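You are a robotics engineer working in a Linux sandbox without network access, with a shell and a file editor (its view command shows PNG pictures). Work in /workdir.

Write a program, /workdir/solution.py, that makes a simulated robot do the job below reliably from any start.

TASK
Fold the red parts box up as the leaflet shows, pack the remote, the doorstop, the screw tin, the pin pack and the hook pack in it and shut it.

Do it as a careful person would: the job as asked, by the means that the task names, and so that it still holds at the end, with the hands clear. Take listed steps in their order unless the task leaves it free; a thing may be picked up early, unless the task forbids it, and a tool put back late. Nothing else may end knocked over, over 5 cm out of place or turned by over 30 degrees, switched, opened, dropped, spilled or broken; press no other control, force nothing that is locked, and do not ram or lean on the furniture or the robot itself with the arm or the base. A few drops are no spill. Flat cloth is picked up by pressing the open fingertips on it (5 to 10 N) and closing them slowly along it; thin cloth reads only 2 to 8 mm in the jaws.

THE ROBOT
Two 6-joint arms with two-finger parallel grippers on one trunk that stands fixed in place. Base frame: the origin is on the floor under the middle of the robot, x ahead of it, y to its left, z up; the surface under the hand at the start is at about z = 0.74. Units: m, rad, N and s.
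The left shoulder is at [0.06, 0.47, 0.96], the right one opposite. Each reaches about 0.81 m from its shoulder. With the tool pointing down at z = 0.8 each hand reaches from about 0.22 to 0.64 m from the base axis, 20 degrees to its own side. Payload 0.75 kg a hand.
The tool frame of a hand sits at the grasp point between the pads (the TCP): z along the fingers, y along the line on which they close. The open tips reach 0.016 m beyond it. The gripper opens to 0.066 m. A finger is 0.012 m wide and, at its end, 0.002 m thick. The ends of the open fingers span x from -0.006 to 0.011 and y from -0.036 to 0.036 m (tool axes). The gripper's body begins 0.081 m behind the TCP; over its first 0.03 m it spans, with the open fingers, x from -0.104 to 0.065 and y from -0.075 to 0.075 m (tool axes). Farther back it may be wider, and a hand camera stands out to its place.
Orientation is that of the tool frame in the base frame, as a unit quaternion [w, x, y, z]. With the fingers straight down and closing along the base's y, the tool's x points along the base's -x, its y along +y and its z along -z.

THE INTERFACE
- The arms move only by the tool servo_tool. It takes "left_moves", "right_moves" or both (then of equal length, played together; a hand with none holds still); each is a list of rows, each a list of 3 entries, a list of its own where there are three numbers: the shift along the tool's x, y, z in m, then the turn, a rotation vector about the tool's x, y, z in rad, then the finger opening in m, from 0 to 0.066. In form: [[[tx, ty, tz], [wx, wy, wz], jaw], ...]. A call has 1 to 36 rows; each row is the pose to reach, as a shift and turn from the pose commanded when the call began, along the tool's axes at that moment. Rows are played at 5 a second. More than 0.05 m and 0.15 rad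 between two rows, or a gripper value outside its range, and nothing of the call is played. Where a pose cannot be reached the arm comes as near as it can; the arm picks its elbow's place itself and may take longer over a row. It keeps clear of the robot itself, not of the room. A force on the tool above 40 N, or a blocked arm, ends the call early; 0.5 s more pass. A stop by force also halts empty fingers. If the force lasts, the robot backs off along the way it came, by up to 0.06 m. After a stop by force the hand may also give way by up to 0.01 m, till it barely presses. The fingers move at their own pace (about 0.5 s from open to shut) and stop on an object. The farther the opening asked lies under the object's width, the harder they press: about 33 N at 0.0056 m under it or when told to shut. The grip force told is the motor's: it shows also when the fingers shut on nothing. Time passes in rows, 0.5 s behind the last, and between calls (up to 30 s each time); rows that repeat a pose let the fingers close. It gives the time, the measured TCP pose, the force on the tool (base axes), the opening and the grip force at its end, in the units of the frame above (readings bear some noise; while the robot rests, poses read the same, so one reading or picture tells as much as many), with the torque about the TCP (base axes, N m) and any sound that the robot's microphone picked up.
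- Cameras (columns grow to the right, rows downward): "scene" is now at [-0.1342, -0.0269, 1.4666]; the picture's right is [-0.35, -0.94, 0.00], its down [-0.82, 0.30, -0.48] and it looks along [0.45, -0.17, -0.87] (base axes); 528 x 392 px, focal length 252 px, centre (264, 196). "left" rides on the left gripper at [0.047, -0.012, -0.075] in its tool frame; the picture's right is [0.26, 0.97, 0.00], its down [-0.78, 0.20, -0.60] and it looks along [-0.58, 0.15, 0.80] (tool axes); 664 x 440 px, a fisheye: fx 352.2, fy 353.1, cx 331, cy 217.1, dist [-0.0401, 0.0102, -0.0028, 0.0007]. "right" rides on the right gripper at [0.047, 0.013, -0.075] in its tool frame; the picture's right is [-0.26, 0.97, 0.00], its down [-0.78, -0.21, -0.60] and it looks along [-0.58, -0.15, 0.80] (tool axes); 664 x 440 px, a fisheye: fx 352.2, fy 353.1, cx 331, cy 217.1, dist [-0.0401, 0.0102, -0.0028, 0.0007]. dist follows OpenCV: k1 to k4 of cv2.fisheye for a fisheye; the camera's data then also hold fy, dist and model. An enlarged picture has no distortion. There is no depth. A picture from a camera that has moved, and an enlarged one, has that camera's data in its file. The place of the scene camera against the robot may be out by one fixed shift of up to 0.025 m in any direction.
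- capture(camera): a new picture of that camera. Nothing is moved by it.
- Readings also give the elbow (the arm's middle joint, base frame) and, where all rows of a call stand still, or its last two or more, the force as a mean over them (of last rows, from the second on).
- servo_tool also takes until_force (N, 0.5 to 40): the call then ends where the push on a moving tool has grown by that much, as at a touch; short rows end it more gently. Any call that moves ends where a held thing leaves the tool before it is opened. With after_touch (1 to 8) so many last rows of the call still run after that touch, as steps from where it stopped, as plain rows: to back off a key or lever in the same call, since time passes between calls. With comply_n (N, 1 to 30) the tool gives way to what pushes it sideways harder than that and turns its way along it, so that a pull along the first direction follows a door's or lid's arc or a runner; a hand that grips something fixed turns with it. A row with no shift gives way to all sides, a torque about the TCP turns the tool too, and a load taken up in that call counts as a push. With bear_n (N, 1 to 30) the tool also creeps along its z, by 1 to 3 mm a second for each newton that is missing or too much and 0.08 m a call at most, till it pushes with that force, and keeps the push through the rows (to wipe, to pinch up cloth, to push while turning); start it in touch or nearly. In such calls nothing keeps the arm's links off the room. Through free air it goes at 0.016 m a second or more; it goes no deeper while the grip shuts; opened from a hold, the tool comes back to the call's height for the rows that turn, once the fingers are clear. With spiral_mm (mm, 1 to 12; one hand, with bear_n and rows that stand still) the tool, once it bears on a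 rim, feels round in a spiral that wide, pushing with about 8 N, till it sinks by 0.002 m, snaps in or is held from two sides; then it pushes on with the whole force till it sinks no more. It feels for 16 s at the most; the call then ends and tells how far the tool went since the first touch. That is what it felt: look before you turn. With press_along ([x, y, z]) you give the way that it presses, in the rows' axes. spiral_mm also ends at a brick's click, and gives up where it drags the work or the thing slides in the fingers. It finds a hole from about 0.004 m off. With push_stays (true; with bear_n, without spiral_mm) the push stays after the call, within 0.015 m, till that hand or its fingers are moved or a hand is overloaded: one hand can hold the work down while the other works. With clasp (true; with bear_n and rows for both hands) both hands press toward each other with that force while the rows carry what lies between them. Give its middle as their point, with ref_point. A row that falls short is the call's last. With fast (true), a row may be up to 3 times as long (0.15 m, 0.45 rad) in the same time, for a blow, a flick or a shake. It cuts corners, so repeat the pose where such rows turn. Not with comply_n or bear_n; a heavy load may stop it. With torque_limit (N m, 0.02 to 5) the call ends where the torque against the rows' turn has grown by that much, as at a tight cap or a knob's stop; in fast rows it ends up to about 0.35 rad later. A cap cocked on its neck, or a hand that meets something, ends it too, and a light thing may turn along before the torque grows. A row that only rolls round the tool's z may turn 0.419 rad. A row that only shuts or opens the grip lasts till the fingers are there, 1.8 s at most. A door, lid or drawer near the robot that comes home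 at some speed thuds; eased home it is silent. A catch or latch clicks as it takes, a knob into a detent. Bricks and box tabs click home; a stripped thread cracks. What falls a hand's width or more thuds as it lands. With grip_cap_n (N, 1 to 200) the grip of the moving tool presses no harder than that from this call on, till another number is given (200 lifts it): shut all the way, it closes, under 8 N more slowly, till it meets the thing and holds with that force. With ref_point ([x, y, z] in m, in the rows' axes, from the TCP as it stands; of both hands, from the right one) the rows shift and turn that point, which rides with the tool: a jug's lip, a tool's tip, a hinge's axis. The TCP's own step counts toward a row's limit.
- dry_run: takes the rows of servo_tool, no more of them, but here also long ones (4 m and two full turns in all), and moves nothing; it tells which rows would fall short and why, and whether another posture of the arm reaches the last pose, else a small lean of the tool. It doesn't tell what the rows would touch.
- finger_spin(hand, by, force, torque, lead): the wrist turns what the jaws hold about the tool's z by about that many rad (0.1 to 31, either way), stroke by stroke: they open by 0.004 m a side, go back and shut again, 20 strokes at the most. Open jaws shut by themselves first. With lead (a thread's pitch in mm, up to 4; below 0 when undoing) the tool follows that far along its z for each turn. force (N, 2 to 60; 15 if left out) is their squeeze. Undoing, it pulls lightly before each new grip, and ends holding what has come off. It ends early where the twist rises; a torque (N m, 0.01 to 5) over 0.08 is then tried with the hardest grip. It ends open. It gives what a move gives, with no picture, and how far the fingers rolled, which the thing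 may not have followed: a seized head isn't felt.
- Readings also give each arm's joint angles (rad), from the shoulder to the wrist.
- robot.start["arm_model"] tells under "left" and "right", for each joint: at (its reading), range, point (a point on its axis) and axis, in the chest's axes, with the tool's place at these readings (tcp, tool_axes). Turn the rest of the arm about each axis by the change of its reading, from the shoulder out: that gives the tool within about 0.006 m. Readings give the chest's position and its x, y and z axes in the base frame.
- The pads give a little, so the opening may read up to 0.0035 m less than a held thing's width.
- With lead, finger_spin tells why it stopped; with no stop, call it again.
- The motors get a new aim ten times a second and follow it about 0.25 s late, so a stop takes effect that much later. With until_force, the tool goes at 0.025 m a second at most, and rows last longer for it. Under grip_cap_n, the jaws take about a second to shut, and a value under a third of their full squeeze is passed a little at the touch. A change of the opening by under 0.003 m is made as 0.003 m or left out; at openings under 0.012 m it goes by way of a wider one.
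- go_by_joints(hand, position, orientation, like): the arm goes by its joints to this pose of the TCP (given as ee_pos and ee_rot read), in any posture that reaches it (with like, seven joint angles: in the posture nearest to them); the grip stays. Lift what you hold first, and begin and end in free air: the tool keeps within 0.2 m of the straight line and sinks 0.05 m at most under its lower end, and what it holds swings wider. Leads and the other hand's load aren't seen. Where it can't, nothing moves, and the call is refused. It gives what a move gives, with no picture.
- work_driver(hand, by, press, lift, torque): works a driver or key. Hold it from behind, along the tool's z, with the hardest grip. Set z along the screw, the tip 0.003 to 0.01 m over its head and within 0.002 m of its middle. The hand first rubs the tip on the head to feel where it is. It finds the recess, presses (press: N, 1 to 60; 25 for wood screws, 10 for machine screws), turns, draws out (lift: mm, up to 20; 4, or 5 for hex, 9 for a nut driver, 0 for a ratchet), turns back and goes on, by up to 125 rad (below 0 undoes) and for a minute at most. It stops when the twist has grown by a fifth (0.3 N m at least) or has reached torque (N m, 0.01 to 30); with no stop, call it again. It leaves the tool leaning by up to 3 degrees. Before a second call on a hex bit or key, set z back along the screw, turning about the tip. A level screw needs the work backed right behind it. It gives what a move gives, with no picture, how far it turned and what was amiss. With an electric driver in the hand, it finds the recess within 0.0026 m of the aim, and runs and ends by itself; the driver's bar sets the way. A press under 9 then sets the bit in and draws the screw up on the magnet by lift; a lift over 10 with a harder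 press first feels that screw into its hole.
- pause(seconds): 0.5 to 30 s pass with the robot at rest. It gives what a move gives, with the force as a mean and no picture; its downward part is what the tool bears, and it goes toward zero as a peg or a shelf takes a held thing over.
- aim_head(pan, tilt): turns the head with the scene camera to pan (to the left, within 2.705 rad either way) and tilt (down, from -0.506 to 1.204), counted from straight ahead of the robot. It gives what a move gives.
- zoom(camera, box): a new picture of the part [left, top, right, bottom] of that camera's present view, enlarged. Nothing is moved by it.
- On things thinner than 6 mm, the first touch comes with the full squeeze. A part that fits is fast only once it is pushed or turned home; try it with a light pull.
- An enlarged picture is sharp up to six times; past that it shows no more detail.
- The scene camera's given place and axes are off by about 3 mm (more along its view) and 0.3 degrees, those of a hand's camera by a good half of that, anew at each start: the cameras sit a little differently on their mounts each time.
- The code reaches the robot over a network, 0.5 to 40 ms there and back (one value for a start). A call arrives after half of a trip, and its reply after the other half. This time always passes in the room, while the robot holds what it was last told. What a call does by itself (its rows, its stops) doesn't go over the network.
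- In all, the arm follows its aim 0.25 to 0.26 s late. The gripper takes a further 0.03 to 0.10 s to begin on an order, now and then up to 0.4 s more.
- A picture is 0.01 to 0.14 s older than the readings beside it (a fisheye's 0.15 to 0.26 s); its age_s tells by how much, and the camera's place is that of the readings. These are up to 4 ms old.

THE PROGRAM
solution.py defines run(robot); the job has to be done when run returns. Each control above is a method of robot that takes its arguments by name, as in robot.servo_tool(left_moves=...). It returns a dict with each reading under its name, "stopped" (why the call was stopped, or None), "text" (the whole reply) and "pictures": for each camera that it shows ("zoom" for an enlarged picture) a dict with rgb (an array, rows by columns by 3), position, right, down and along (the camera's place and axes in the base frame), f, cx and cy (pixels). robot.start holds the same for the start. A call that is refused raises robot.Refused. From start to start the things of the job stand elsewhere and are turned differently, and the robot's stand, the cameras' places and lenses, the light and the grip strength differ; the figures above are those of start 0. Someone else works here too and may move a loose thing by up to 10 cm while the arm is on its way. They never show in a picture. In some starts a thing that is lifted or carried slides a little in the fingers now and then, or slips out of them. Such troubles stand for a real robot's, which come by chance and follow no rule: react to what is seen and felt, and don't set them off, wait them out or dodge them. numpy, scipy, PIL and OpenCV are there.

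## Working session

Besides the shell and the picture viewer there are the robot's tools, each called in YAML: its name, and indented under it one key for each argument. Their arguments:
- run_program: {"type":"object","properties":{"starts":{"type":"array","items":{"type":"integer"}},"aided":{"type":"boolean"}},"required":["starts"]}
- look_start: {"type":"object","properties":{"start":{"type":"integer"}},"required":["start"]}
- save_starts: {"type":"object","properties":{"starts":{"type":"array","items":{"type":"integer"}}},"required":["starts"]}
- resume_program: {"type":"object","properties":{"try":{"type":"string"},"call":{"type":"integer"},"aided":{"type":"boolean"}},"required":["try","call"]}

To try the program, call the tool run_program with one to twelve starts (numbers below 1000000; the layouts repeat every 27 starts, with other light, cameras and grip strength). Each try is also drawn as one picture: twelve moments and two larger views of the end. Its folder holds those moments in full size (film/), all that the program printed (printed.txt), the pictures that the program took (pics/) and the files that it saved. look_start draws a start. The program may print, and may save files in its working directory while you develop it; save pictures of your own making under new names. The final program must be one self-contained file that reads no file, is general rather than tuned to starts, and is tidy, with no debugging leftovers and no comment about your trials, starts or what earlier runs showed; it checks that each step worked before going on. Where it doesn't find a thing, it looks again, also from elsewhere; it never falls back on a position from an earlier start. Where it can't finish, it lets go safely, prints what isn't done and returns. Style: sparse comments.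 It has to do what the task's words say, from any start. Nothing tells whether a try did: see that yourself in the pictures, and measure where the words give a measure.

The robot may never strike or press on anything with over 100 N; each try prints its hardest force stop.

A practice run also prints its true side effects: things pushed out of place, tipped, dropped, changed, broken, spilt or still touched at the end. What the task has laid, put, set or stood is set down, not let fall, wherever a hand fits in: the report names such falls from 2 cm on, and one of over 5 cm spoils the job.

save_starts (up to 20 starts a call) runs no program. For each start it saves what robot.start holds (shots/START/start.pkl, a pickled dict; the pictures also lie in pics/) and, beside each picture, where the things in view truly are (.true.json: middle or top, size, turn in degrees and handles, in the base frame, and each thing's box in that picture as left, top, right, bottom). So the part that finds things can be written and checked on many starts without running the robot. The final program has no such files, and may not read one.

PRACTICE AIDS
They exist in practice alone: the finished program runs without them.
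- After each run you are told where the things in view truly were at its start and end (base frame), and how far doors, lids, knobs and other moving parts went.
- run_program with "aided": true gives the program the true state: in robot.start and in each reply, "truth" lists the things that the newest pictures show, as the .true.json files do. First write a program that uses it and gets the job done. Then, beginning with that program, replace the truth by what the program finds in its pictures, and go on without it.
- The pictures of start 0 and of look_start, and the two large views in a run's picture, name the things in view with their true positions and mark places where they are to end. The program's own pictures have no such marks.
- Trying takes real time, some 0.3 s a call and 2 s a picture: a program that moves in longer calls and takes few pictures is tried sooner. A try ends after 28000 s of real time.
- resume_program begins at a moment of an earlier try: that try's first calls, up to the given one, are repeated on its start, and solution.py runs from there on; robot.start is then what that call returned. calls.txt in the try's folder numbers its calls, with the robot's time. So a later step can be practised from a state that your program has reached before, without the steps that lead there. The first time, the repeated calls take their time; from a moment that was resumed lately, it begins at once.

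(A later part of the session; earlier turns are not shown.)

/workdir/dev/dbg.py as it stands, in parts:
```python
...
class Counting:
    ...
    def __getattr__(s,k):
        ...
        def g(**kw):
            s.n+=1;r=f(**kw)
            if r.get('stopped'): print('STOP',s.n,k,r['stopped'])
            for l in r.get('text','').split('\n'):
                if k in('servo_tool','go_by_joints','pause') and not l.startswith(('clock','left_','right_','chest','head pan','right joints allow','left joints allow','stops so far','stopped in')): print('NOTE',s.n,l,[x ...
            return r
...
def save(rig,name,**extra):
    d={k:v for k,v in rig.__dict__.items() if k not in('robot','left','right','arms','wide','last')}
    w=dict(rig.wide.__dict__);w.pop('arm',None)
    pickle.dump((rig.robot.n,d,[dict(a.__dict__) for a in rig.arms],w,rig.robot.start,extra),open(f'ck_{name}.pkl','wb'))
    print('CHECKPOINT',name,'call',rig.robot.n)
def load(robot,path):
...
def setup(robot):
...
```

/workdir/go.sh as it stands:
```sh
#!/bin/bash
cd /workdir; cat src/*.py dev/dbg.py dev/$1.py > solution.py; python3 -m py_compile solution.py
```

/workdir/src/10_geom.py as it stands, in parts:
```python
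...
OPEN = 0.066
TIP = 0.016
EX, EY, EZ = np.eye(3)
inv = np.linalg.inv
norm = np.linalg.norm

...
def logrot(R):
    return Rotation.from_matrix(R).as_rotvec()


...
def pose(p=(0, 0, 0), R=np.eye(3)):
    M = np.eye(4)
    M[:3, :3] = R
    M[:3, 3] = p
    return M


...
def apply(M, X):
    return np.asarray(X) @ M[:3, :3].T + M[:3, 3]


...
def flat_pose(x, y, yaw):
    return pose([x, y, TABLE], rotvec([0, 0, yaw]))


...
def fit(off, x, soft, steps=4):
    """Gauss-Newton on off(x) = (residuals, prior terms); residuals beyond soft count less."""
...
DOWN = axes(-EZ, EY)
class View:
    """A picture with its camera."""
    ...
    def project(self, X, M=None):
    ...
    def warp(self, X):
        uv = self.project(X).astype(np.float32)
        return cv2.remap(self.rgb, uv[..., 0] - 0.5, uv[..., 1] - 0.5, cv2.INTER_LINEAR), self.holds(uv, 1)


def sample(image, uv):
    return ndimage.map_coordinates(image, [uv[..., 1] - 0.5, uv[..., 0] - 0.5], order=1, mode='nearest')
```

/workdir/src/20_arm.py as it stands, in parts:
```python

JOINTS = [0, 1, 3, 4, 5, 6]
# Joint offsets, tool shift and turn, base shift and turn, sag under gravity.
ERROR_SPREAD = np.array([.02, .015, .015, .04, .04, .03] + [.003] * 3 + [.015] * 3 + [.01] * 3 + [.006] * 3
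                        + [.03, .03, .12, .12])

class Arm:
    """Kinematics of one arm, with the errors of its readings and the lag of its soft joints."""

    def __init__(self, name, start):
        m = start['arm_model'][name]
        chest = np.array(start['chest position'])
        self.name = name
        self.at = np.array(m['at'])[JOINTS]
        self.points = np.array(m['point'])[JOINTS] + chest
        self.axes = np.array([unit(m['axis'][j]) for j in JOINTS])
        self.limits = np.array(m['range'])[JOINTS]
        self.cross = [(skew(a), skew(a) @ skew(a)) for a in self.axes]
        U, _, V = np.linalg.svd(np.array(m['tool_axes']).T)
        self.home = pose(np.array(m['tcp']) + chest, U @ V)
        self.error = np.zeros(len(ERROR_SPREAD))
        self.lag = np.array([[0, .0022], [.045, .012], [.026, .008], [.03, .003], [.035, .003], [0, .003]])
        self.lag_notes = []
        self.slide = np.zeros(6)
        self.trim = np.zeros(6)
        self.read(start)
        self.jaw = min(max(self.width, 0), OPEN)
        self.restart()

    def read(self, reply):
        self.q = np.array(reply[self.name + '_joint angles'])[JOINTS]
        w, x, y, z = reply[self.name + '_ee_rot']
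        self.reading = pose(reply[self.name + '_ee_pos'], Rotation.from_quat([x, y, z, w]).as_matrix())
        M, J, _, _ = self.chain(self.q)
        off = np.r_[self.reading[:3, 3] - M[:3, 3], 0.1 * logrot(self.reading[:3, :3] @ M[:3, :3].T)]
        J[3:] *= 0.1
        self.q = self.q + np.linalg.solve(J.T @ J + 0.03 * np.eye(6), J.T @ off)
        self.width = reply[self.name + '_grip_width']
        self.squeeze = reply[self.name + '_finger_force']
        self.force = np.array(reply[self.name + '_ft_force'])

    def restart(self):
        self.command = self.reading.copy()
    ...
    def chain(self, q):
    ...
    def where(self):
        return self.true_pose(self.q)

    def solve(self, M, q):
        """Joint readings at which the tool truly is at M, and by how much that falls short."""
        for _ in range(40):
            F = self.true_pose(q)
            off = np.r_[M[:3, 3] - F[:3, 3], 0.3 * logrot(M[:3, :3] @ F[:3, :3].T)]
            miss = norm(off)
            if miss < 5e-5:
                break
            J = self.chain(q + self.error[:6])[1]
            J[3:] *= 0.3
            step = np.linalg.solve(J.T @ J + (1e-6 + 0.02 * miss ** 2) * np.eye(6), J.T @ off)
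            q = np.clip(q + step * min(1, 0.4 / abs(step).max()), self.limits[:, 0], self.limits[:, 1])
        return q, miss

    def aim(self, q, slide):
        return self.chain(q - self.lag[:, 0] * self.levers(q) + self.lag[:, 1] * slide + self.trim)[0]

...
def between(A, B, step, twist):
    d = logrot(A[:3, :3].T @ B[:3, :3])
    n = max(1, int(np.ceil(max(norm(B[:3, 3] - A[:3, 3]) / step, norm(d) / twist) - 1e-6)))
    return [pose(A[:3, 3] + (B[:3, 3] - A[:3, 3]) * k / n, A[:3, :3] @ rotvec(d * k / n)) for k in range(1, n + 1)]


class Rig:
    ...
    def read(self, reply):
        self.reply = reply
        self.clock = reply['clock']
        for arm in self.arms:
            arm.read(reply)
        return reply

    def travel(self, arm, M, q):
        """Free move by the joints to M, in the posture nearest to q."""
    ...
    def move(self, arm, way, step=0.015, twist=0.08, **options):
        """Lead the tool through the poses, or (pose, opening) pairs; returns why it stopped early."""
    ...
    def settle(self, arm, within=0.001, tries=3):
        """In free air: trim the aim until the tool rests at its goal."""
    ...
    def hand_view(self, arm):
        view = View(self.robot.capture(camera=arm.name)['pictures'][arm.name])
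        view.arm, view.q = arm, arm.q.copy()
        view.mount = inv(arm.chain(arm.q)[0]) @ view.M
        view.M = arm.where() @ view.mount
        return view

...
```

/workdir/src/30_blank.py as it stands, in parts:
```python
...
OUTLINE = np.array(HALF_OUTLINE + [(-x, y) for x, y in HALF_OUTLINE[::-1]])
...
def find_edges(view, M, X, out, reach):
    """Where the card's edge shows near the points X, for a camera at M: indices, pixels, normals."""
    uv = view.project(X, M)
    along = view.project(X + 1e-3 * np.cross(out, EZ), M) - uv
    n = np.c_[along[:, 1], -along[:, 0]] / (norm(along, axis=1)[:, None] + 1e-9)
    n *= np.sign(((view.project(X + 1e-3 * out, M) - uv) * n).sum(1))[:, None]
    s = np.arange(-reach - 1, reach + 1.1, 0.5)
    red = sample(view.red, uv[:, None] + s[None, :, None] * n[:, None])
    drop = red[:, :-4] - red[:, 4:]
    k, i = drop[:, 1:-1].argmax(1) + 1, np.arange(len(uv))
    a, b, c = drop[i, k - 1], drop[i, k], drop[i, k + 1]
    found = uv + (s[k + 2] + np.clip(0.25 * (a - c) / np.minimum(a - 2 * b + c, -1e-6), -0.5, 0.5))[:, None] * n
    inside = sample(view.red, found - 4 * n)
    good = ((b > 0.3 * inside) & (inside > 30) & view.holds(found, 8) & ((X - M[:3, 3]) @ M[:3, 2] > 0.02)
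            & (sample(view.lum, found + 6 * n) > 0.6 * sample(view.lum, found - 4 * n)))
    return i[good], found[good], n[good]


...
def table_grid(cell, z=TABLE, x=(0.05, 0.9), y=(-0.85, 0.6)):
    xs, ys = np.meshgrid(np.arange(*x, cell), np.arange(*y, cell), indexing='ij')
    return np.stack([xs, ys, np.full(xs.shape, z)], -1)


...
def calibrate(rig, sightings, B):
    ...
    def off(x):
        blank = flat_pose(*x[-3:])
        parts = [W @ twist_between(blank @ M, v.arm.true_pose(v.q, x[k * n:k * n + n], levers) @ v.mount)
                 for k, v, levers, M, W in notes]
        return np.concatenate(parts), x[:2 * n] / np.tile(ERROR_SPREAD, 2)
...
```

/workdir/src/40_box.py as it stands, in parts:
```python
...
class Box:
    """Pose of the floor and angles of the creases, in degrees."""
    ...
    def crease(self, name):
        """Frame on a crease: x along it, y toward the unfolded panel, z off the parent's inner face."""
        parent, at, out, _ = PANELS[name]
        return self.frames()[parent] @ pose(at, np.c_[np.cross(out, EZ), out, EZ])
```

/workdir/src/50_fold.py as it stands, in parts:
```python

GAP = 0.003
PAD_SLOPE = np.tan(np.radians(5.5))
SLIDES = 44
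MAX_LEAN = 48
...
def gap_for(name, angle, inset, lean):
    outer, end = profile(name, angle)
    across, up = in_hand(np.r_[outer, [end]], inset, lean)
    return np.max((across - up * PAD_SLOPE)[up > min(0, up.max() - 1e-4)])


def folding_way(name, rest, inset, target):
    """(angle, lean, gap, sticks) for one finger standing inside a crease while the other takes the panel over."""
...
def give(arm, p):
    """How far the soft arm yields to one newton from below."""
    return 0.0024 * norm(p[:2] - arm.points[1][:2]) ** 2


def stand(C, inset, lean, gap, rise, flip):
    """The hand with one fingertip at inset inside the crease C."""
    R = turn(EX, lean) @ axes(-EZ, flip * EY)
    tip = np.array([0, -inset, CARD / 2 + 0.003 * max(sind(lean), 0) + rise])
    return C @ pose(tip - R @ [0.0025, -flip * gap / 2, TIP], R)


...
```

View /tmp/m.png

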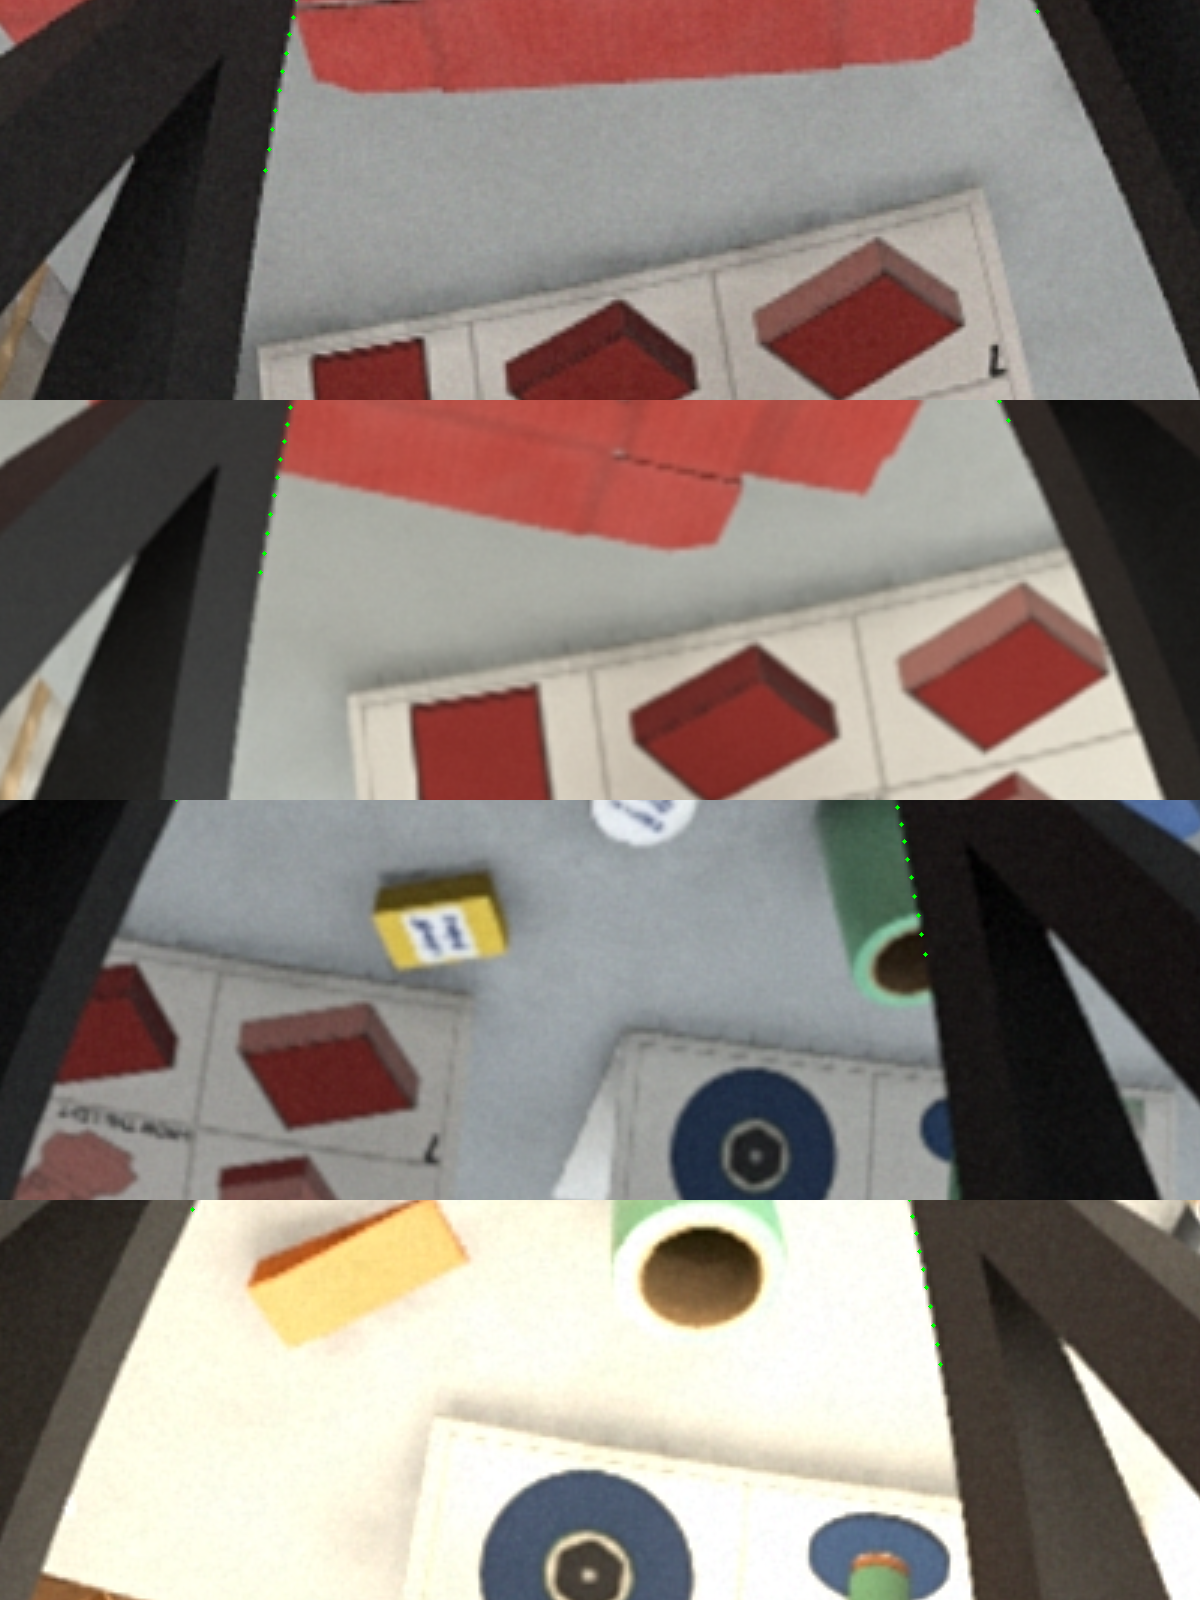

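```bash
cd /workdir && cat > /tmp/lay.py <<'E'
import glob,pickle,json
from PIL import Image
for f in sorted(glob.glob('/workdir/src/*.py')): exec(open(f).read())
P=pickle.load(open('/workdir/dev/poses.pkl','rb'))
ims=[]
for s in range(20):
    st=pickle.load(open(f'/workdir/shots/{s}/start.pkl','rb'));v=View(st['pictures']['scene'])
    g=table_grid(.004,x=(.1,.95),y=(-.85,.5));im=np.ascontiguousarray(v.warp(g)[0][::-1,::-1])
    def px(p): return (int((.5-p[1])/.004),int((.95-p[0])/.004))
    B=flat_pose(.40,-.23,0)
    cv2.polylines(im,[np.array([px(p) for p in apply(B,np.c_[OUTLINE,0*OUTLINE[:,0]])])],True,(0,255,0))
    cv2.circle(im,px((.06,-.47)),150,(255,255,0));cv2.circle(im,px((.06,.47)),150,(0,255,255))
    cv2.putText(im,f"{s} {P[s][0]:.2f} {P[s][1]:.2f} {P[s][2]:.0f}",(3,12),0,.45,(255,255,0))
    ims.append(im)
Image.fromarray(np.concatenate([np.concatenate(ims[k:k+5],1) for k in range(0,20,5)])).save('/tmp/m.png')
print(P)
E
python3 /tmp/lay.py
```

```text
[[ 0.37063454 -0.19433282  6.27388167]
 [ 0.42066201 -0.17146187 -0.59028211]
 [ 0.47923913 -0.27854509 -5.92382028]
 [ 0.4641234  -0.27979201 -5.8880644 ]
 [ 0.40431007 -0.17489484 -0.10118644]
 [ 0.38694098 -0.35180274 -6.09495842]
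 [ 0.39410368 -0.23325121 -0.02709138]
 [ 0.43238168 -0.19335578 -0.50596078]
 [ 0.43129945 -0.19802113 -5.77315226]
 [ 0.45163853 -0.16231874 12.51891535]
 [ 0.35621306 -0.21584321 -0.23228135]
 [ 0.33510119 -0.24855182 -0.09328689]
 [ 0.41802382 -0.25264048 -5.99293323]
 [ 0.44511271 -0.1997219  -6.11817715]
 [ 0.45284964 -0.18468474 -6.88658498]
 [ 0.43477533 -0.28385771 -0.65381372]
 [ 0.47318527 -0.23773604 -0.019015  ]
 [ 0.36595707 -0.25062234 -6.70298981]
 [ 0.39422858 -0.10893974 -6.12148843]
 [ 0.44071475 -0.24651585 -0.20152533]]
```

View /tmp/m.png

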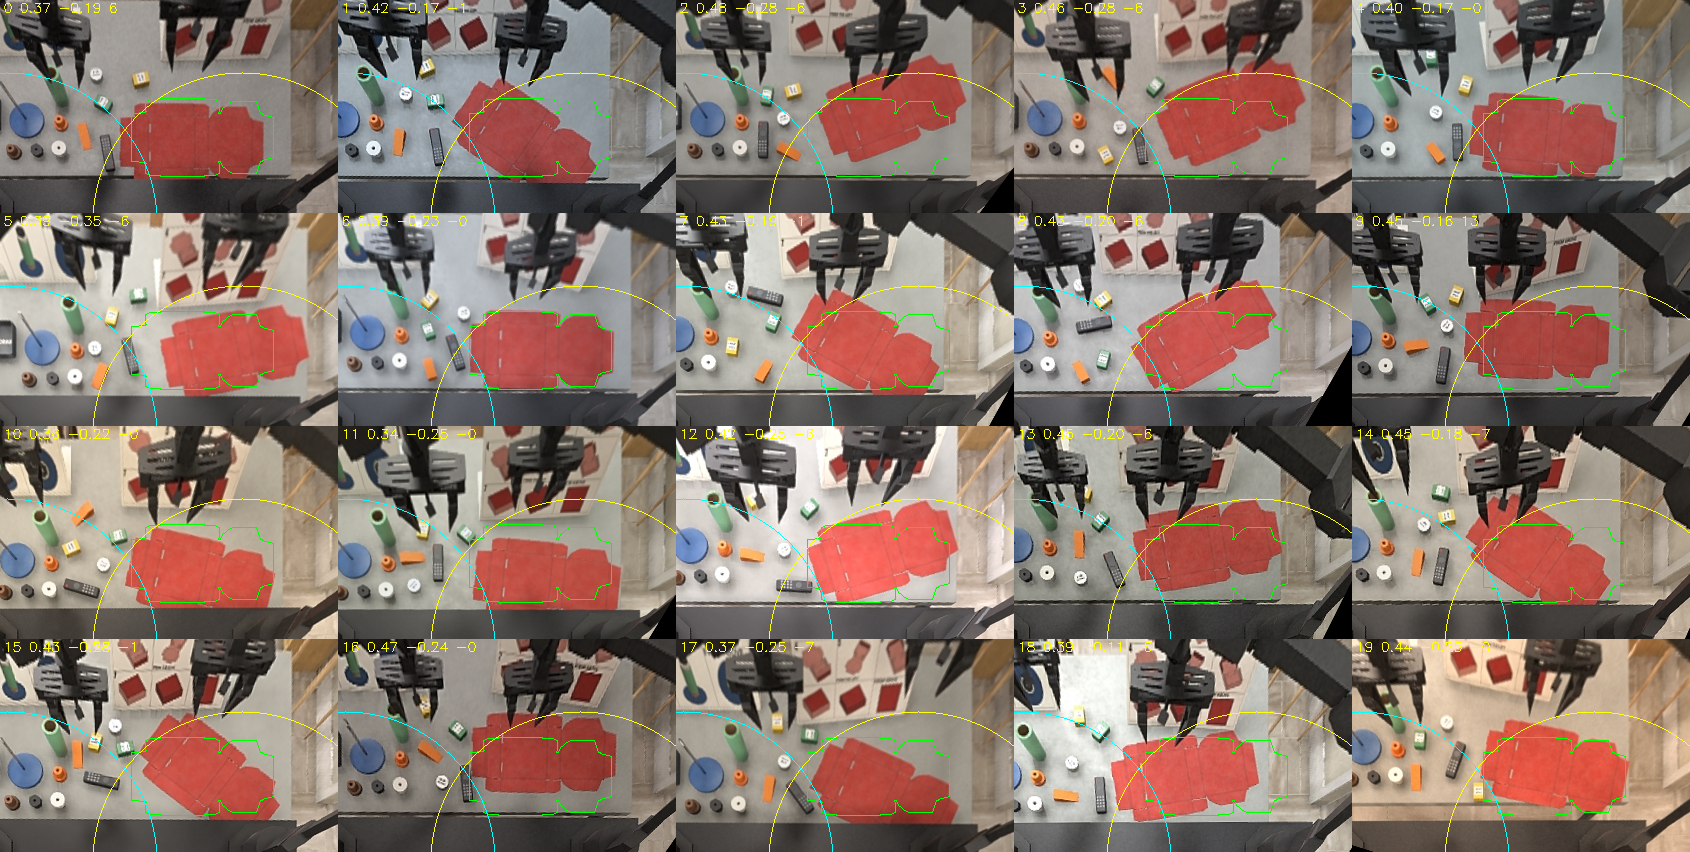

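```bash
cd /workdir && python3 - <<'E'
import re
s=open('src/20_arm.py').read()
s=s.replace("""class Arm:
""","""def finger_outline():
    \"\"\"Points on the outline of the open fingers, with the way along it and the way out.\"\"\"
    rows = []
    for side in (-1, 1):
        for back in np.arange(0.002, 0.023, 0.002):
            y = side * (0.0325 + back * PAD_SLOPE)
            rows.append([[-0.0005 - 0.35 * back, y, TIP - back], [0.35, -side * PAD_SLOPE, 1], -EX])
            rows.append([[0.009 + 0.32 * back, y, TIP - back], [-0.32, -side * PAD_SLOPE, 1], EX])
        rows += [[[x, side * 0.0326, 0.015], EX, EZ] for x in np.arange(0, 0.007, 0.001)]
    return np.array(rows).transpose(1, 0, 2)


def across_edge(view, M, X, along, out):
    \"\"\"Pixels of edge points and their outward normals in the picture.\"\"\"
    uv = view.project(X, M)
    d = view.project(X + 1e-3 * along, M) - uv
    n = np.c_[d[:, 1], -d[:, 0]] / (norm(d, axis=1)[:, None] + 1e-9)
    return uv, n * np.sign(((view.project(X + 1e-3 * out, M) - uv) * n).sum(1))[:, None]


def mount_error(view):
    \"\"\"How far a hand's camera sits from its given place, from the open fingers in its picture.\"\"\"
    X, along, out = finger_outline()
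    lum, shift = cv2.GaussianBlur(view.lum, (0, 0), 0.7), np.zeros(3)
    for reach in (16, 10, 6, 4, 3):
        uv, n = across_edge(view, pose(shift) @ view.mount, X, along, out)
        s = np.arange(-reach - 1, reach + 1.1, 0.25)
        line = sample(lum, uv[:, None] + s[None, :, None] * n[:, None])
        rise = line[:, 8:] - line[:, :-8]
        contrast = rise / (line[:, :-8] + 30)
        rise[abs(np.arange(rise.shape[1]) - contrast.argmax(1)[:, None]) > 6] = 0
        found, good = uv + s[rise.argmax(1) + 4, None] * n, contrast.max(1) > 0.25
        shift, left, _ = fit(lambda x: (((view.project(X, pose(x) @ view.mount) - found) * n).sum(1)[good], x / 0.001),
                             shift, reach / 5, 2)
    return shift if (abs(left) < 0.8).sum() > 0.7 * len(X) else None


class Arm:
""",1)
s=s.replace("""        self.lag_notes = []
""","""        self.lag_notes = []
        self.mount_errors = []
""",1)
s=s.replace("""        self.force = np.array(reply[self.name + '_ft_force'])
""","""        self.force = np.array(reply[self.name + '_ft_force'])
        self.torque = np.array(reply[self.name + '_wrist_torque'])
""",1)
s=s.replace("""    def solve(self, M, q):""","""    def camera(self, view):
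        return pose(np.median(self.mount_errors or [np.zeros(3)], axis=0)) @ view.mount

    def solve(self, M, q):""",1)
s=s.replace("""        view.M = arm.where() @ view.mount
""","""        if arm.width > OPEN - 0.0005 and len(arm.mount_errors) < 9:
            arm.mount_errors += [e for e in [mount_error(view)] if e is not None]
        view.M = arm.where() @ arm.camera(view)
""",1)
open('src/20_arm.py','w').write(s)
s=open('src/10_geom.py').read()
s=s.replace("TIP = 0.016\n","TIP = 0.016\nGAP = 0.002\nPAD_SLOPE = np.tan(np.radians(5.5))\n")
open('src/10_geom.py','w').write(s)
s=open('src/50_fold.py').read()
s=s.replace("GAP = 0.003\nPAD_SLOPE = np.tan(np.radians(5.5))\n","")
open('src/50_fold.py','w').write(s)
s=open('src/30_blank.py').read()
s=s.replace("levers) @ v.mount)","levers) @ v.arm.camera(v))")
s=s.replace("""    uv = view.project(X, M)
    along = view.project(X + 1e-3 * np.cross(out, EZ), M) - uv
    n = np.c_[along[:, 1], -along[:, 0]] / (norm(along, axis=1)[:, None] + 1e-9)
    n *= np.sign(((view.project(X + 1e-3 * out, M) - uv) * n).sum(1))[:, None]
""","""    uv, n = across_edge(view, M, X, np.cross(out, EZ), out)
""")
open('src/30_blank.py','w').write(s)
E
cat > dev/e9.py <<'E'
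def run(robot):
    rig,B=setup(robot);L,R=rig.arms;arm=R;box=Box(B);wide=OPEN+GAP
    print(np.round(np.array(R.mount_errors)*1000,1))
    save(rig,'cal',B=B)
    for name,flip,inset,dx in(('near',-1,.007,0),('far',1,.007,.03),('flap',1,.014,0),('near wing',-1,.014,0)):
        C=box.crease(name)@pose([dx,0,0])
        M=stand(C,inset,0,wide,.08,flip)
        q0=R.q.copy();q0[3]=0;q0[5]=0
        try: rig.travel(arm,M,q0)
        except Failed as e: print(name,e);continue
        rig.move(arm,[(stand(C,inset,0,wide,.008,flip),OPEN)],step=.01);rig.settle(arm)
        t0=arm.torque@C[:3,0];print(name,'free torque',round(t0,2),arm.force,np.round(arm.q,2))
        sink=-.0015-22*give(arm,C[:3,3])
        for tilt in(0,-1,-1.5,-2,-2.5,-3,-3.5,-4,-5,-4,-3,-2.5,-2,-1.5,-1,0):
            rig.move(arm,[stand(C,inset,tilt,wide,sink,flip)],step=.002)
            p=apply(inv(C)@arm.where(),[.0025,-flip*(arm.width+GAP)/2,TIP]);d=np.degrees(logrot(arm.where()[:3,:3]@arm.goal[:3,:3].T))@C[:3,:3]
            print(f"  {tilt:5.1f} act {tilt+d[0]:5.2f} T {arm.torque@C[:3,0]:5.2f} F",np.round(arm.force@C[:3,:3]),np.round(p*1000,1))
        rig.move(arm,[stand(C,inset,0,wide,.08,flip)])
E
./go.sh e9
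```

```text
(no output)
```

run_program:
  starts: [4]
  aided: true

```text
start 4: the program ran to its end; ended at 92 s after 96 calls; force stops 0; side effects: none; picture: runs/022_start4/film.png
truly, at the start (base frame, m): red parts box middle [0.404, -0.175, 0.741], turned 174.0 degrees; remote middle [0.368, 0.081, 0.749], turned 91.0 degrees; red parts box inside top [0.404, -0.177, 0.743], turned 174.0 degrees; doorstop middle [0.33, 0.168, 0.751], turned -145.0 degrees; screw tin middle [0.478, 0.163, 0.75], turned -118.0 degrees; pin pack middle [0.584, 0.048, 0.75], turned 72.0 degrees; hook pack middle [0.697, 0.181, 0.75], turned 92.0 degrees; red parts box right side middle [0.277, -0.162, 0.741], turned to 0.0 degrees (shut 90.0, open 0.0); red parts box right front ear middle [0.289, -0.045, 0.741], turned to -0.0 degrees (shut 90.0, open 0.0); red parts box front wall middle [0.416, -0.057, 0.741], turned to -0.0 degrees (shut 90.0, open 0.0); red parts box right back ear middle [0.265, -0.279, 0.741], turned to 0.0 degrees (shut 90.0, open 0.0); red parts box back wall middle [0.393, -0.293, 0.741], turned to -0.0 degrees (shut 90.0, open 0.0); red parts box wall top middle [0.419, -0.027, 0.741], turned to -0.0 degrees (shut 90.0, open 0.0); red parts box inner wall middle [0.422, 0.002, 0.741], turned to -0.0 degrees (shut 90.0, open 0.0); red parts box left side middle [0.532, -0.188, 0.741], turned to 0.0 degrees (shut 90.0, open 0.0); red parts box left front ear middle [0.544, -0.071, 0.741], turned to -0.0 degrees (shut 90.0, open 0.0)
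truly, at the end (base frame, m): red parts box middle [0.411, -0.171, 0.742], turned 174.0 degrees; remote middle [0.368, 0.081, 0.749], turned 91.0 degrees; red parts box inside top [0.411, -0.172, 0.743], turned 174.0 degrees; doorstop middle [0.33, 0.168, 0.751], turned -145.0 degrees; screw tin middle [0.478, 0.163, 0.75], turned -118.0 degrees; pin pack middle [0.584, 0.048, 0.75], turned 72.0 degrees; hook pack middle [0.697, 0.181, 0.75], turned 92.0 degrees; red parts box right lid wing middle [0.271, -0.393, 0.742], turned to 0.1 degrees (shut 90.0, open 0.0); red parts box lid middle [0.388, -0.401, 0.741], turned to 0.0 degrees (shut 90.0, open 0.0); red parts box right back ear middle [0.272, -0.275, 0.742], turned to 0.0 degrees (shut 90.0, open 0.0); red parts box lid flap middle [0.377, -0.509, 0.742], turned to 0.1 degrees (shut 90.0, open 0.0); red parts box back wall middle [0.4, -0.288, 0.742], turned to -0.0 degrees (shut 90.0, open 0.0); red parts box left lid wing middle [0.505, -0.416, 0.742], turned to 0.0 degrees (shut 90.0, open 0.0); red parts box right side middle [0.284, -0.158, 0.742], turned to 0.0 degrees (shut 90.0, open 0.0); red parts box left back ear middle [0.527, -0.3, 0.742], turned to 0.0 degrees (shut 90.0, open 0.0); tension knob middle [0.33, 0.43, 0.752], turned 90.0 degrees
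truly, parts that move: red parts box right side turns from 90 (shut) to 0 (open) degrees: 0 at the start, 0 to 0 on the way, 0 at the end; red parts box right front ear turns from 90 (shut) to 0 (open) degrees: -0 at the start, -0 to -0 on the way, 0 at the end; red parts box front wall turns from 90 (shut) to 0 (open) degrees: -0 at the start, -0 to -0 on the way, 0 at the end; red parts box right back ear turns from 90 (shut) to 0 (open) degrees: 0 at the start, 0 to 0 on the way, 0 at the end; red parts box back wall turns from 90 (shut) to 0 (open) degrees: -0 at the start, -0 to -0 on the way, -0 at the end; red parts box wall top turns from 90 (shut) to 0 (open) degrees: -0 at the start, -0 to -0 on the way, -0 at the end; red parts box inner wall turns from 90 (shut) to 0 (open) degrees: -0 at the start, -0 to -0 on the way, -0 at the end; red parts box left side turns from 90 (shut) to 0 (open) degrees: 0 at the start, 0 to 0 on the way, 0 at the end
act -3.78 T  0.18 F [-9.  5.  8.] [  7.3 -10.    3.2]
   -2.5 act -3.11 T  0.07 F [-7.  4.  8.] [  7.2 -10.    2.2]
   -2.0 act -2.51 T  0.07 F [-8.  5.  8.] [  6.8 -10.1   1.6]
   -1.5 act -2.03 T -0.42 F [-8.  5. 10.] [  6.9 -10.1   1.3]
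   -1.0 act -1.56 T -0.39 F [-6.  4.  9.] [  6.7 -10.    1.3]
    0.0 act -0.79 T -0.72 F [-9.  6. 17.] [  6.8 -10.1   1.3]
far free torque -0.03 [10.7  6.4 -6.1] [0.49 0.85 1.24 0.01 1.03 2.22]
    0.0 act  0.60 T -1.14 F [ 5. -7. 24.] [-2.5 -4.1  1.7]
   -1.0 act  0.21 T -0.42 F [  9. -12.  17.] [-3.7 -3.1  1.6]
   -1.5 act -0.50 T -0.47 F [  9. -13.  18.] [-3.8 -3.   1.7]
   -2.0 act -0.85 T -0.46 F [  9. -13.  18.] [-3.7 -2.9  1.9]
   -2.5 act -1.54 T -0.47 F [ 10. -14.  17.] [-3.8 -2.8  1.9]
   -3.0 act -1.77 T -0.44 F [  9. -13.  17.] [-3.8 -2.8  1.9]
   -3.5 act -2.52 T -0.38 F [ 10. -14.  16.] [-3.8 -2.7  1.9]
   -4.0 act -2.77 T  0.55 F [  9. -14.  16.] [-4.6 -1.6  1.8]
   -5.0 act -3.72 T  0.61 F [ 10. -15.  18.] [-5.4 -0.6  3.1]
   -4.0 act -2.73 T -0.01 F [-4.  6.  9.] [-5.2 -1.5  1.9]
   -3.0 act -1.92 T -0.70 F [-6.  9.  8.] [-5.1 -1.7  1.9]
   -2.5 act -1.27 T -0.74 F [-5.  9.  9.] [-4.9 -1.5  1.9]
   -2.0 act -0.83 T -0.69 F [-6.  9.  8.] [-4.9 -1.5  1.9]
   -1.5 act -0.24 T -0.70 F [-5.  9.  8.] [-5.2 -1.6  1.8]
   -1.0 act  0.33 T -0.69 F [-6.  8.  9.] [-5.2 -1.7  1.7]
    0.0 act  1.43 T -0.73 F [-4.  8.  9.] [-5.1 -1.4  2. ]
flap a pose is out of reach
near wing free torque -0.21 [-5.8 -1.1  1.6] [0.28 0.15 2.64 0.02 0.32 1.99]
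    0.0 act -0.58 T -0.52 F [-4.  8. 33.] [  1.7 -17.5   0.7]
   -1.0 act -1.72 T -0.47 F [-0. -1. 23.] [  1.6 -17.2   0.6]
   -1.5 act -2.11 T -0.33 F [ 0. -0. 18.] [  1.7 -17.3   0.7]
   -2.0 act -2.97 T -0.36 F [ 1. -1. 18.] [  1.4 -17.4   0.9]
   -2.5 act -3.15 T -0.29 F [ 0. -0. 16.] [  1.4 -17.3   0.9]
   -3.0 act -3.73 T -0.22 F [-1. -1. 15.] [  1.4 -17.3   0.9]
   -3.5 act -4.36 T -0.27 F [ 1. -1. 14.] [  1.5 -17.3   0.8]
   -4.0 act -4.94 T -0.28 F [-0. -1. 13.] [  1.4 -17.4   0.8]
   -5.0 act -5.05 T -0.30 F [-0.  0. 16.] [  1.4 -17.5   0.8]
   -4.0 act -4.11 T -0.45 F [-1.  8.  7.] [  1.6 -17.2   1.1]
   -3.0 act -3.14 T -0.53 F [-2. 10. 12.] [  1.6 -17.4   1. ]
   -2.5 act -2.76 T -0.40 F [-2.  8.  8.] [  1.6 -17.5   1.1]
   -2.0 act -2.45 T -0.68 F [-2. 11. 14.] [  1.6 -17.6   0.9]
   -1.5 act -1.69 T -0.65 F [-3.  9. 15.] [  1.6 -17.8   0.9]
   -1.0 act -1.18 T -0.81 F [-3. 10. 21.] [  1.5 -17.7   1. ]
    0.0 act -0.22 T -0.85 F [-4. 10. 24.] [  1.7 -17.8   0.7]
```

```bash
cd /workdir && head -32 runs/022_start4/printed.txt
```

```text
   TRUTH box [0.404, -0.175, 0.741] yaw 174.0 tilt 0
B [ 0.4011 -0.1757] -5.9593340638870895 9 [0.1 0.3 0.3 0.3 0.4 0.3] [  0.  -3.  -1.  -9.  28. -39.  -0.   0.  -1.   1.  -2. -10.  -0.  -0.  -1.   0.   8.   0.  -6.  -9.   6. -10.]
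scene shift [ 0.0038  0.0102 -0.0072] [-0.0217  0.3022 -0.4429]
[[-0.9 -1.7  2.1]
 [-1.2 -1.8  2.7]
 [-1.1 -2.1  2. ]
 [-1.3 -1.8  2.1]
 [-1.2 -1.9  2.1]
 [-1.3 -2.   2.1]
 [-0.9 -2.4  2.4]
 [-1.2 -1.4  2.5]]
CHECKPOINT cal call 32
near free torque -0.18 [-2.7 -3.1 -3.5] [0.96 0.46 2.02 0.   0.64 2.69]
    0.0 act -0.20 T -0.45 F [-10.   7.  22.] [ 4.7 -9.   1.2]
   -1.0 act -1.51 T -0.36 F [ 3. -0. 16.] [  6.2 -10.1   1.2]
   -1.5 act -2.10 T -0.21 F [ 4. -2. 11.] [  6.3 -10.    1.2]
   -2.0 act -2.55 T  0.70 F [ 5. -3. 12.] [  6.4 -10.3   1.5]
   -2.5 act -2.97 T  0.75 F [ 3. -3. 14.] [  6.7 -10.1   2.1]
   -3.0 act -3.54 T  0.65 F [ 4. -2. 12.] [  6.8 -10.    2.7]
   -3.5 act -3.99 T  0.67 F [ 6. -3. 12.] [ 6.9 -9.9  3.4]
   -4.0 act -4.45 T  0.72 F [ 3. -1. 13.] [ 7.1 -9.9  3.9]
   -5.0 act -5.55 T  0.80 F [ 3. -1. 14.] [  7.3 -10.    5.2]
   -4.0 act -4.54 T  0.19 F [-7.  4.  9.] [  7.3 -10.    4. ]
   -3.0 act -3.78 T  0.18 F [-9.  5.  8.] [  7.3 -10.    3.2]
   -2.5 act -3.11 T  0.07 F [-7.  4.  8.] [  7.2 -10.    2.2]
   -2.0 act -2.51 T  0.07 F [-8.  5.  8.] [  6.8 -10.1   1.6]
   -1.5 act -2.03 T -0.42 F [-8.  5. 10.] [  6.9 -10.1   1.3]
   -1.0 act -1.56 T -0.39 F [-6.  4.  9.] [  6.7 -10.    1.3]
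    0.0 act -0.79 T -0.72 F [-9.  6. 17.] [  6.8 -10.1   1.3]
far free torque -0.03 [10.7  6.4 -6.1] [0.49 0.85 1.24 0.01 1.03 2.22]
    0.0 act  0.60 T -1.14 F [ 5. -7. 24.] [-2.5 -4.1  1.7]
   -1.0 act  0.21 T -0.42 F [  9. -12.  17.] [-3.7 -3.1  1.6]
```

```bash
cd /workdir && python3 - <<'E'
s=open('src/20_arm.py').read()
s=s.replace("""    def aim(self, q, slide):""","""    def posture(self, way):
        \"\"\"Joints in which to begin a way of poses, and its ease: below zero where it cannot be followed.\"\"\"
        d = way[0][:3, 3] - self.points[0]
        q = np.array([np.arctan2(d[1], d[0]), 0.6, 1.5, 0, 1, 0])
        R = self.chain(q)[0][:3, :3].T @ way[0][:3, :3]
        q[5] = np.arctan2(R[1, 0] - R[0, 1], R[0, 0] + R[1, 1])
        first, ease = None, 1
        for M in way[:1] + [M for A, B in zip(way, way[1:]) for M in between(A, B, 0.04, 0.2)]:
            q, miss = self.solve(M, q)
            first = q if first is None else first
            room = np.minimum(q - self.limits[:, 0], self.limits[:, 1] - q).min()
            ease = min(ease, room, q[2] - STRAIGHT) if miss < 0.001 else min(ease, -0.1 - miss)
            if ease < -0.1:
                break
        return first, ease

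    def aim(self, q, slide):""",1)
s=s.replace("JOINTS = [0, 1, 3, 4, 5, 6]\n","JOINTS = [0, 1, 3, 4, 5, 6]\nSTRAIGHT = 0.3\n")
open('src/20_arm.py','w').write(s)
E
cat > /tmp/k.py <<'E'
import glob,pickle
for f in sorted(glob.glob('/workdir/src/*.py')): exec(open(f).read())
np.set_printoptions(precision=2,suppress=True,linewidth=200)
st=pickle.load(open(f'/workdir/shots/4/start.pkl','rb'));a=Arm('right',st)
print(a.limits,a.points,a.axes,a.at,sep='\n')
for r in np.arange(.2,.68,.04):
    M=pose([.06+r,-.47,.78],DOWN);q,e=a.posture([M]);print(round(r,2),q,round(e,2))
box=Box(flat_pose(.40,-.23,0))
for name in('near','far','top','front','flap','near wing','far wing'):
    C=box.crease(name)
    for flip in(1,-1):
        way=[stand(C,.008,l,.06,0,flip) for l in range(0,61,10)];q,e=a.posture(way);Q=[]
        for M in way: q,_=a.solve(M,q);Q.append(q)
        Q=np.array(Q);print(name,flip,round(e,2),'q4',Q[:,3],'q5',Q[:,4],'q6',Q[:,5])
for name,rest in(('near',0),('near',24),('near',50),('near wing',0),('near wing',30),('top',0),('top',30),('top',60),('top',80),('front',0)):
    inset=min(.061-gap_for(name,rest,0,0),.056)
    w=folding_way(name,rest,inset,180);print(name,rest,round(inset*1000),' '.join(f"{x[0]:.0f}/{x[1]:.0f}/{x[2]*1000:.0f}{'' if x[3] else '~'}" for x in w[::3]+w[-1:]))
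E
python3 /tmp/k.py
```

```text
[[-3.05  3.05]
 [-1.82  1.22]
 [ 0.03  3.11]
 [-3.05  3.05]
 [-1.83  2.2 ]
 [-3.05  3.05]]
[[ 0.06 -0.47  0.91]
 [ 0.06 -0.47  0.96]
 [ 0.13 -0.38  1.24]
 [ 0.26 -0.22  1.24]
 [ 0.32 -0.15  1.24]
 [ 0.32 -0.15  1.13]]
[[ 0.    0.    1.  ]
 [-0.78  0.63  0.  ]
 [-0.78  0.63  0.  ]
 [ 0.63  0.78 -0.02]
 [-0.78  0.63  0.  ]
 [-0.01 -0.01 -1.  ]]
[0.89 0.2  1.39 0.   1.56 0.89]
0.2 [ 0.    0.07  2.66  0.    0.41 -0.  ] 0.45
0.24 [ 0.    0.15  2.52 -0.    0.47 -0.  ] 0.59
0.28 [ 0.    0.23  2.37 -0.    0.53 -0.  ] 0.73
0.32 [ 0.    0.32  2.22 -0.    0.6  -0.  ] 0.88
0.36 [ 0.    0.4   2.06 -0.    0.68 -0.  ] 0.82
0.4 [ 0.    0.49  1.89 -0.    0.76 -0.  ] 0.73
0.44 [ 0.    0.58  1.71 -0.    0.85 -0.  ] 0.64
0.48 [ 0.    0.69  1.51 -0.    0.95 -0.  ] 0.54
0.52 [ 0.    0.81  1.27 -0.    1.07 -0.  ] 0.42
0.56 [ 0.    0.95  0.98 -0.    1.21 -0.  ] 0.27
0.6 [ 0.    1.21  0.46 -0.    1.47 -0.  ] 0.01
0.64 [ 0.    1.22  0.03 -0.    1.67 -0.  ] -0.13
near 1 0.3 q4 [-0.    0.18  0.27  0.33  0.37  0.41  0.46] q5 [0.55 0.74 0.95 1.15 1.35 1.55 1.73] q6 [-0.73 -0.95 -1.07 -1.14 -1.18 -1.2  -1.21]
near -1 0.31 q4 [0.   0.18 0.27 0.33 0.37 0.41 0.45] q5 [0.54 0.74 0.94 1.15 1.35 1.54 1.73] q6 [2.4  2.18 2.06 1.99 1.95 1.93 1.92]
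far 1 -0.24 q4 [ 0.   -0.12 -0.34 -0.8  -1.44 -1.81 -2.03] q5 [1.03 0.78 0.56 0.4  0.39 0.51 0.7 ] q6 [2.04 2.16 2.39 2.86 3.05 3.05 3.05]
far -1 0.37 q4 [-0.   -0.12 -0.34 -0.79 -1.46 -1.93 -2.14] q5 [1.03 0.79 0.57 0.41 0.4  0.56 0.78] q6 [-1.09 -0.97 -0.75 -0.29  0.4   0.91  1.17]
top 1 0.34 q4 [0.   0.16 0.4  0.76 1.19 1.53 1.75] q5 [1.06 0.85 0.68 0.58 0.58 0.69 0.86] q6 [ 0.87  0.72  0.48  0.11 -0.34 -0.71 -0.96]
top -1 -0.23 q4 [-0.    0.16  0.4   0.77  1.19  1.49  1.69] q5 [1.05 0.84 0.67 0.57 0.58 0.68 0.83] q6 [-2.26 -2.41 -2.66 -3.04 -3.05 -3.05 -3.05]
front 1 0.46 q4 [0.   0.19 0.47 0.85 1.24 1.52 1.68] q5 [0.94 0.76 0.63 0.57 0.62 0.75 0.92] q6 [ 0.8   0.62  0.32 -0.08 -0.5  -0.82 -1.03]
front -1 -0.15 q4 [-0.    0.19  0.47  0.87  1.23  1.47  1.63] q5 [0.93 0.75 0.62 0.56 0.61 0.73 0.89] q6 [-2.33 -2.52 -2.82 -3.05 -3.05 -3.05 -3.05]
flap 1 -0.15 q4 [ 0.   -0.32 -0.6  -0.8  -0.93 -1.01 -1.07] q5 [0.6  0.58 0.64 0.75 0.88 1.04 1.2 ] q6 [2.85 3.05 3.05 3.05 3.05 3.05 3.05]
flap -1 0.53 q4 [-0.   -0.31 -0.6  -0.82 -0.96 -1.04 -1.09] q5 [0.61 0.59 0.65 0.75 0.89 1.05 1.2 ] q6 [-0.28  0.08  0.43  0.7   0.9   1.04  1.14]
near wing 1 0.43 q4 [-0.   -0.01 -0.01 -0.01 -0.01 -0.01 -0.01] q5 [0.34 0.6  0.83 1.05 1.26 1.45 1.64] q6 [-1.59 -1.59 -1.58 -1.58 -1.58 -1.58 -1.58]
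near wing -1 0.43 q4 [ 0.   -0.01 -0.02 -0.02 -0.02 -0.02 -0.02] q5 [0.34 0.6  0.83 1.05 1.26 1.45 1.64] q6 [1.52 1.54 1.55 1.55 1.55 1.56 1.56]
far wing 1 0.55 q4 [ 0.    0.01  0.03  0.46 -0.09 -0.05 -0.05] q5 [ 0.85  0.59  0.32  0.04 -0.27 -0.58 -0.91] q6 [1.55 1.54 1.51 1.09 1.63 1.59 1.58]
far wing -1 0.55 q4 [-0.    0.    0.01  0.21 -0.04 -0.02 -0.02] q5 [ 0.85  0.59  0.32  0.03 -0.27 -0.58 -0.91] q6 [-1.58 -1.59 -1.6  -1.79 -1.55 -1.56 -1.57]
near 0 8 0/-2/61 12/8/60 23/18/59 35/28/58 47/38/56 55/45/55
near 24 14 24/-2/60 36/7/59 47/16/56 59/24/54 71/33/51 82/42/47 86/46/46
near 50 29 50/-2/59~ 62/10/59~ 74/22/58~ 85/33/55~ 97/41/49~ 109/46/41~ 121/48/31~ 133/48/21~ 145/48/16~ 152/48/12~
near wing 0 15 0/-2/61 12/6/60 23/15/59 35/24/57 47/32/55 59/42/52 67/48/50
near wing 30 23 30/-2/60 42/5/58 54/12/55 66/20/52~ 77/32/49~ 89/38/44~ 101/43/38~ 113/47/31~ 125/48/22~ 137/48/14~ 148/48/10~ 148/48/10~
top 0 3 0/-2/61 12/8/60 23/18/59 35/28/58 47/39/57 55/46/56
top 30 12 30/-2/60 42/6/58 54/15/56 66/24/53 77/33/50~ 89/38/45~ 101/43/38~ 113/47/31~ 125/48/21~ 137/48/13~ 148/48/11~ 148/48/11~
top 60 33 60/-2/59~ 72/10/59~ 83/21/58~ 95/33/55~ 106/44/51~ 118/48/42~ 130/48/32~ 141/48/25~ 153/48/20~ 161/47/17~
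top 80 50 80/-2/59~ 92/10/59~ 103/21/57~ 115/33/53~ 126/36/46~ 138/36/40~ 149/32/35~ 161/24/32~ 172/11/41~ 172/11/41~
front 0 3 0/-2/61 12/9/60 23/20/60 35/30/59 47/42/57 51/46/57
```

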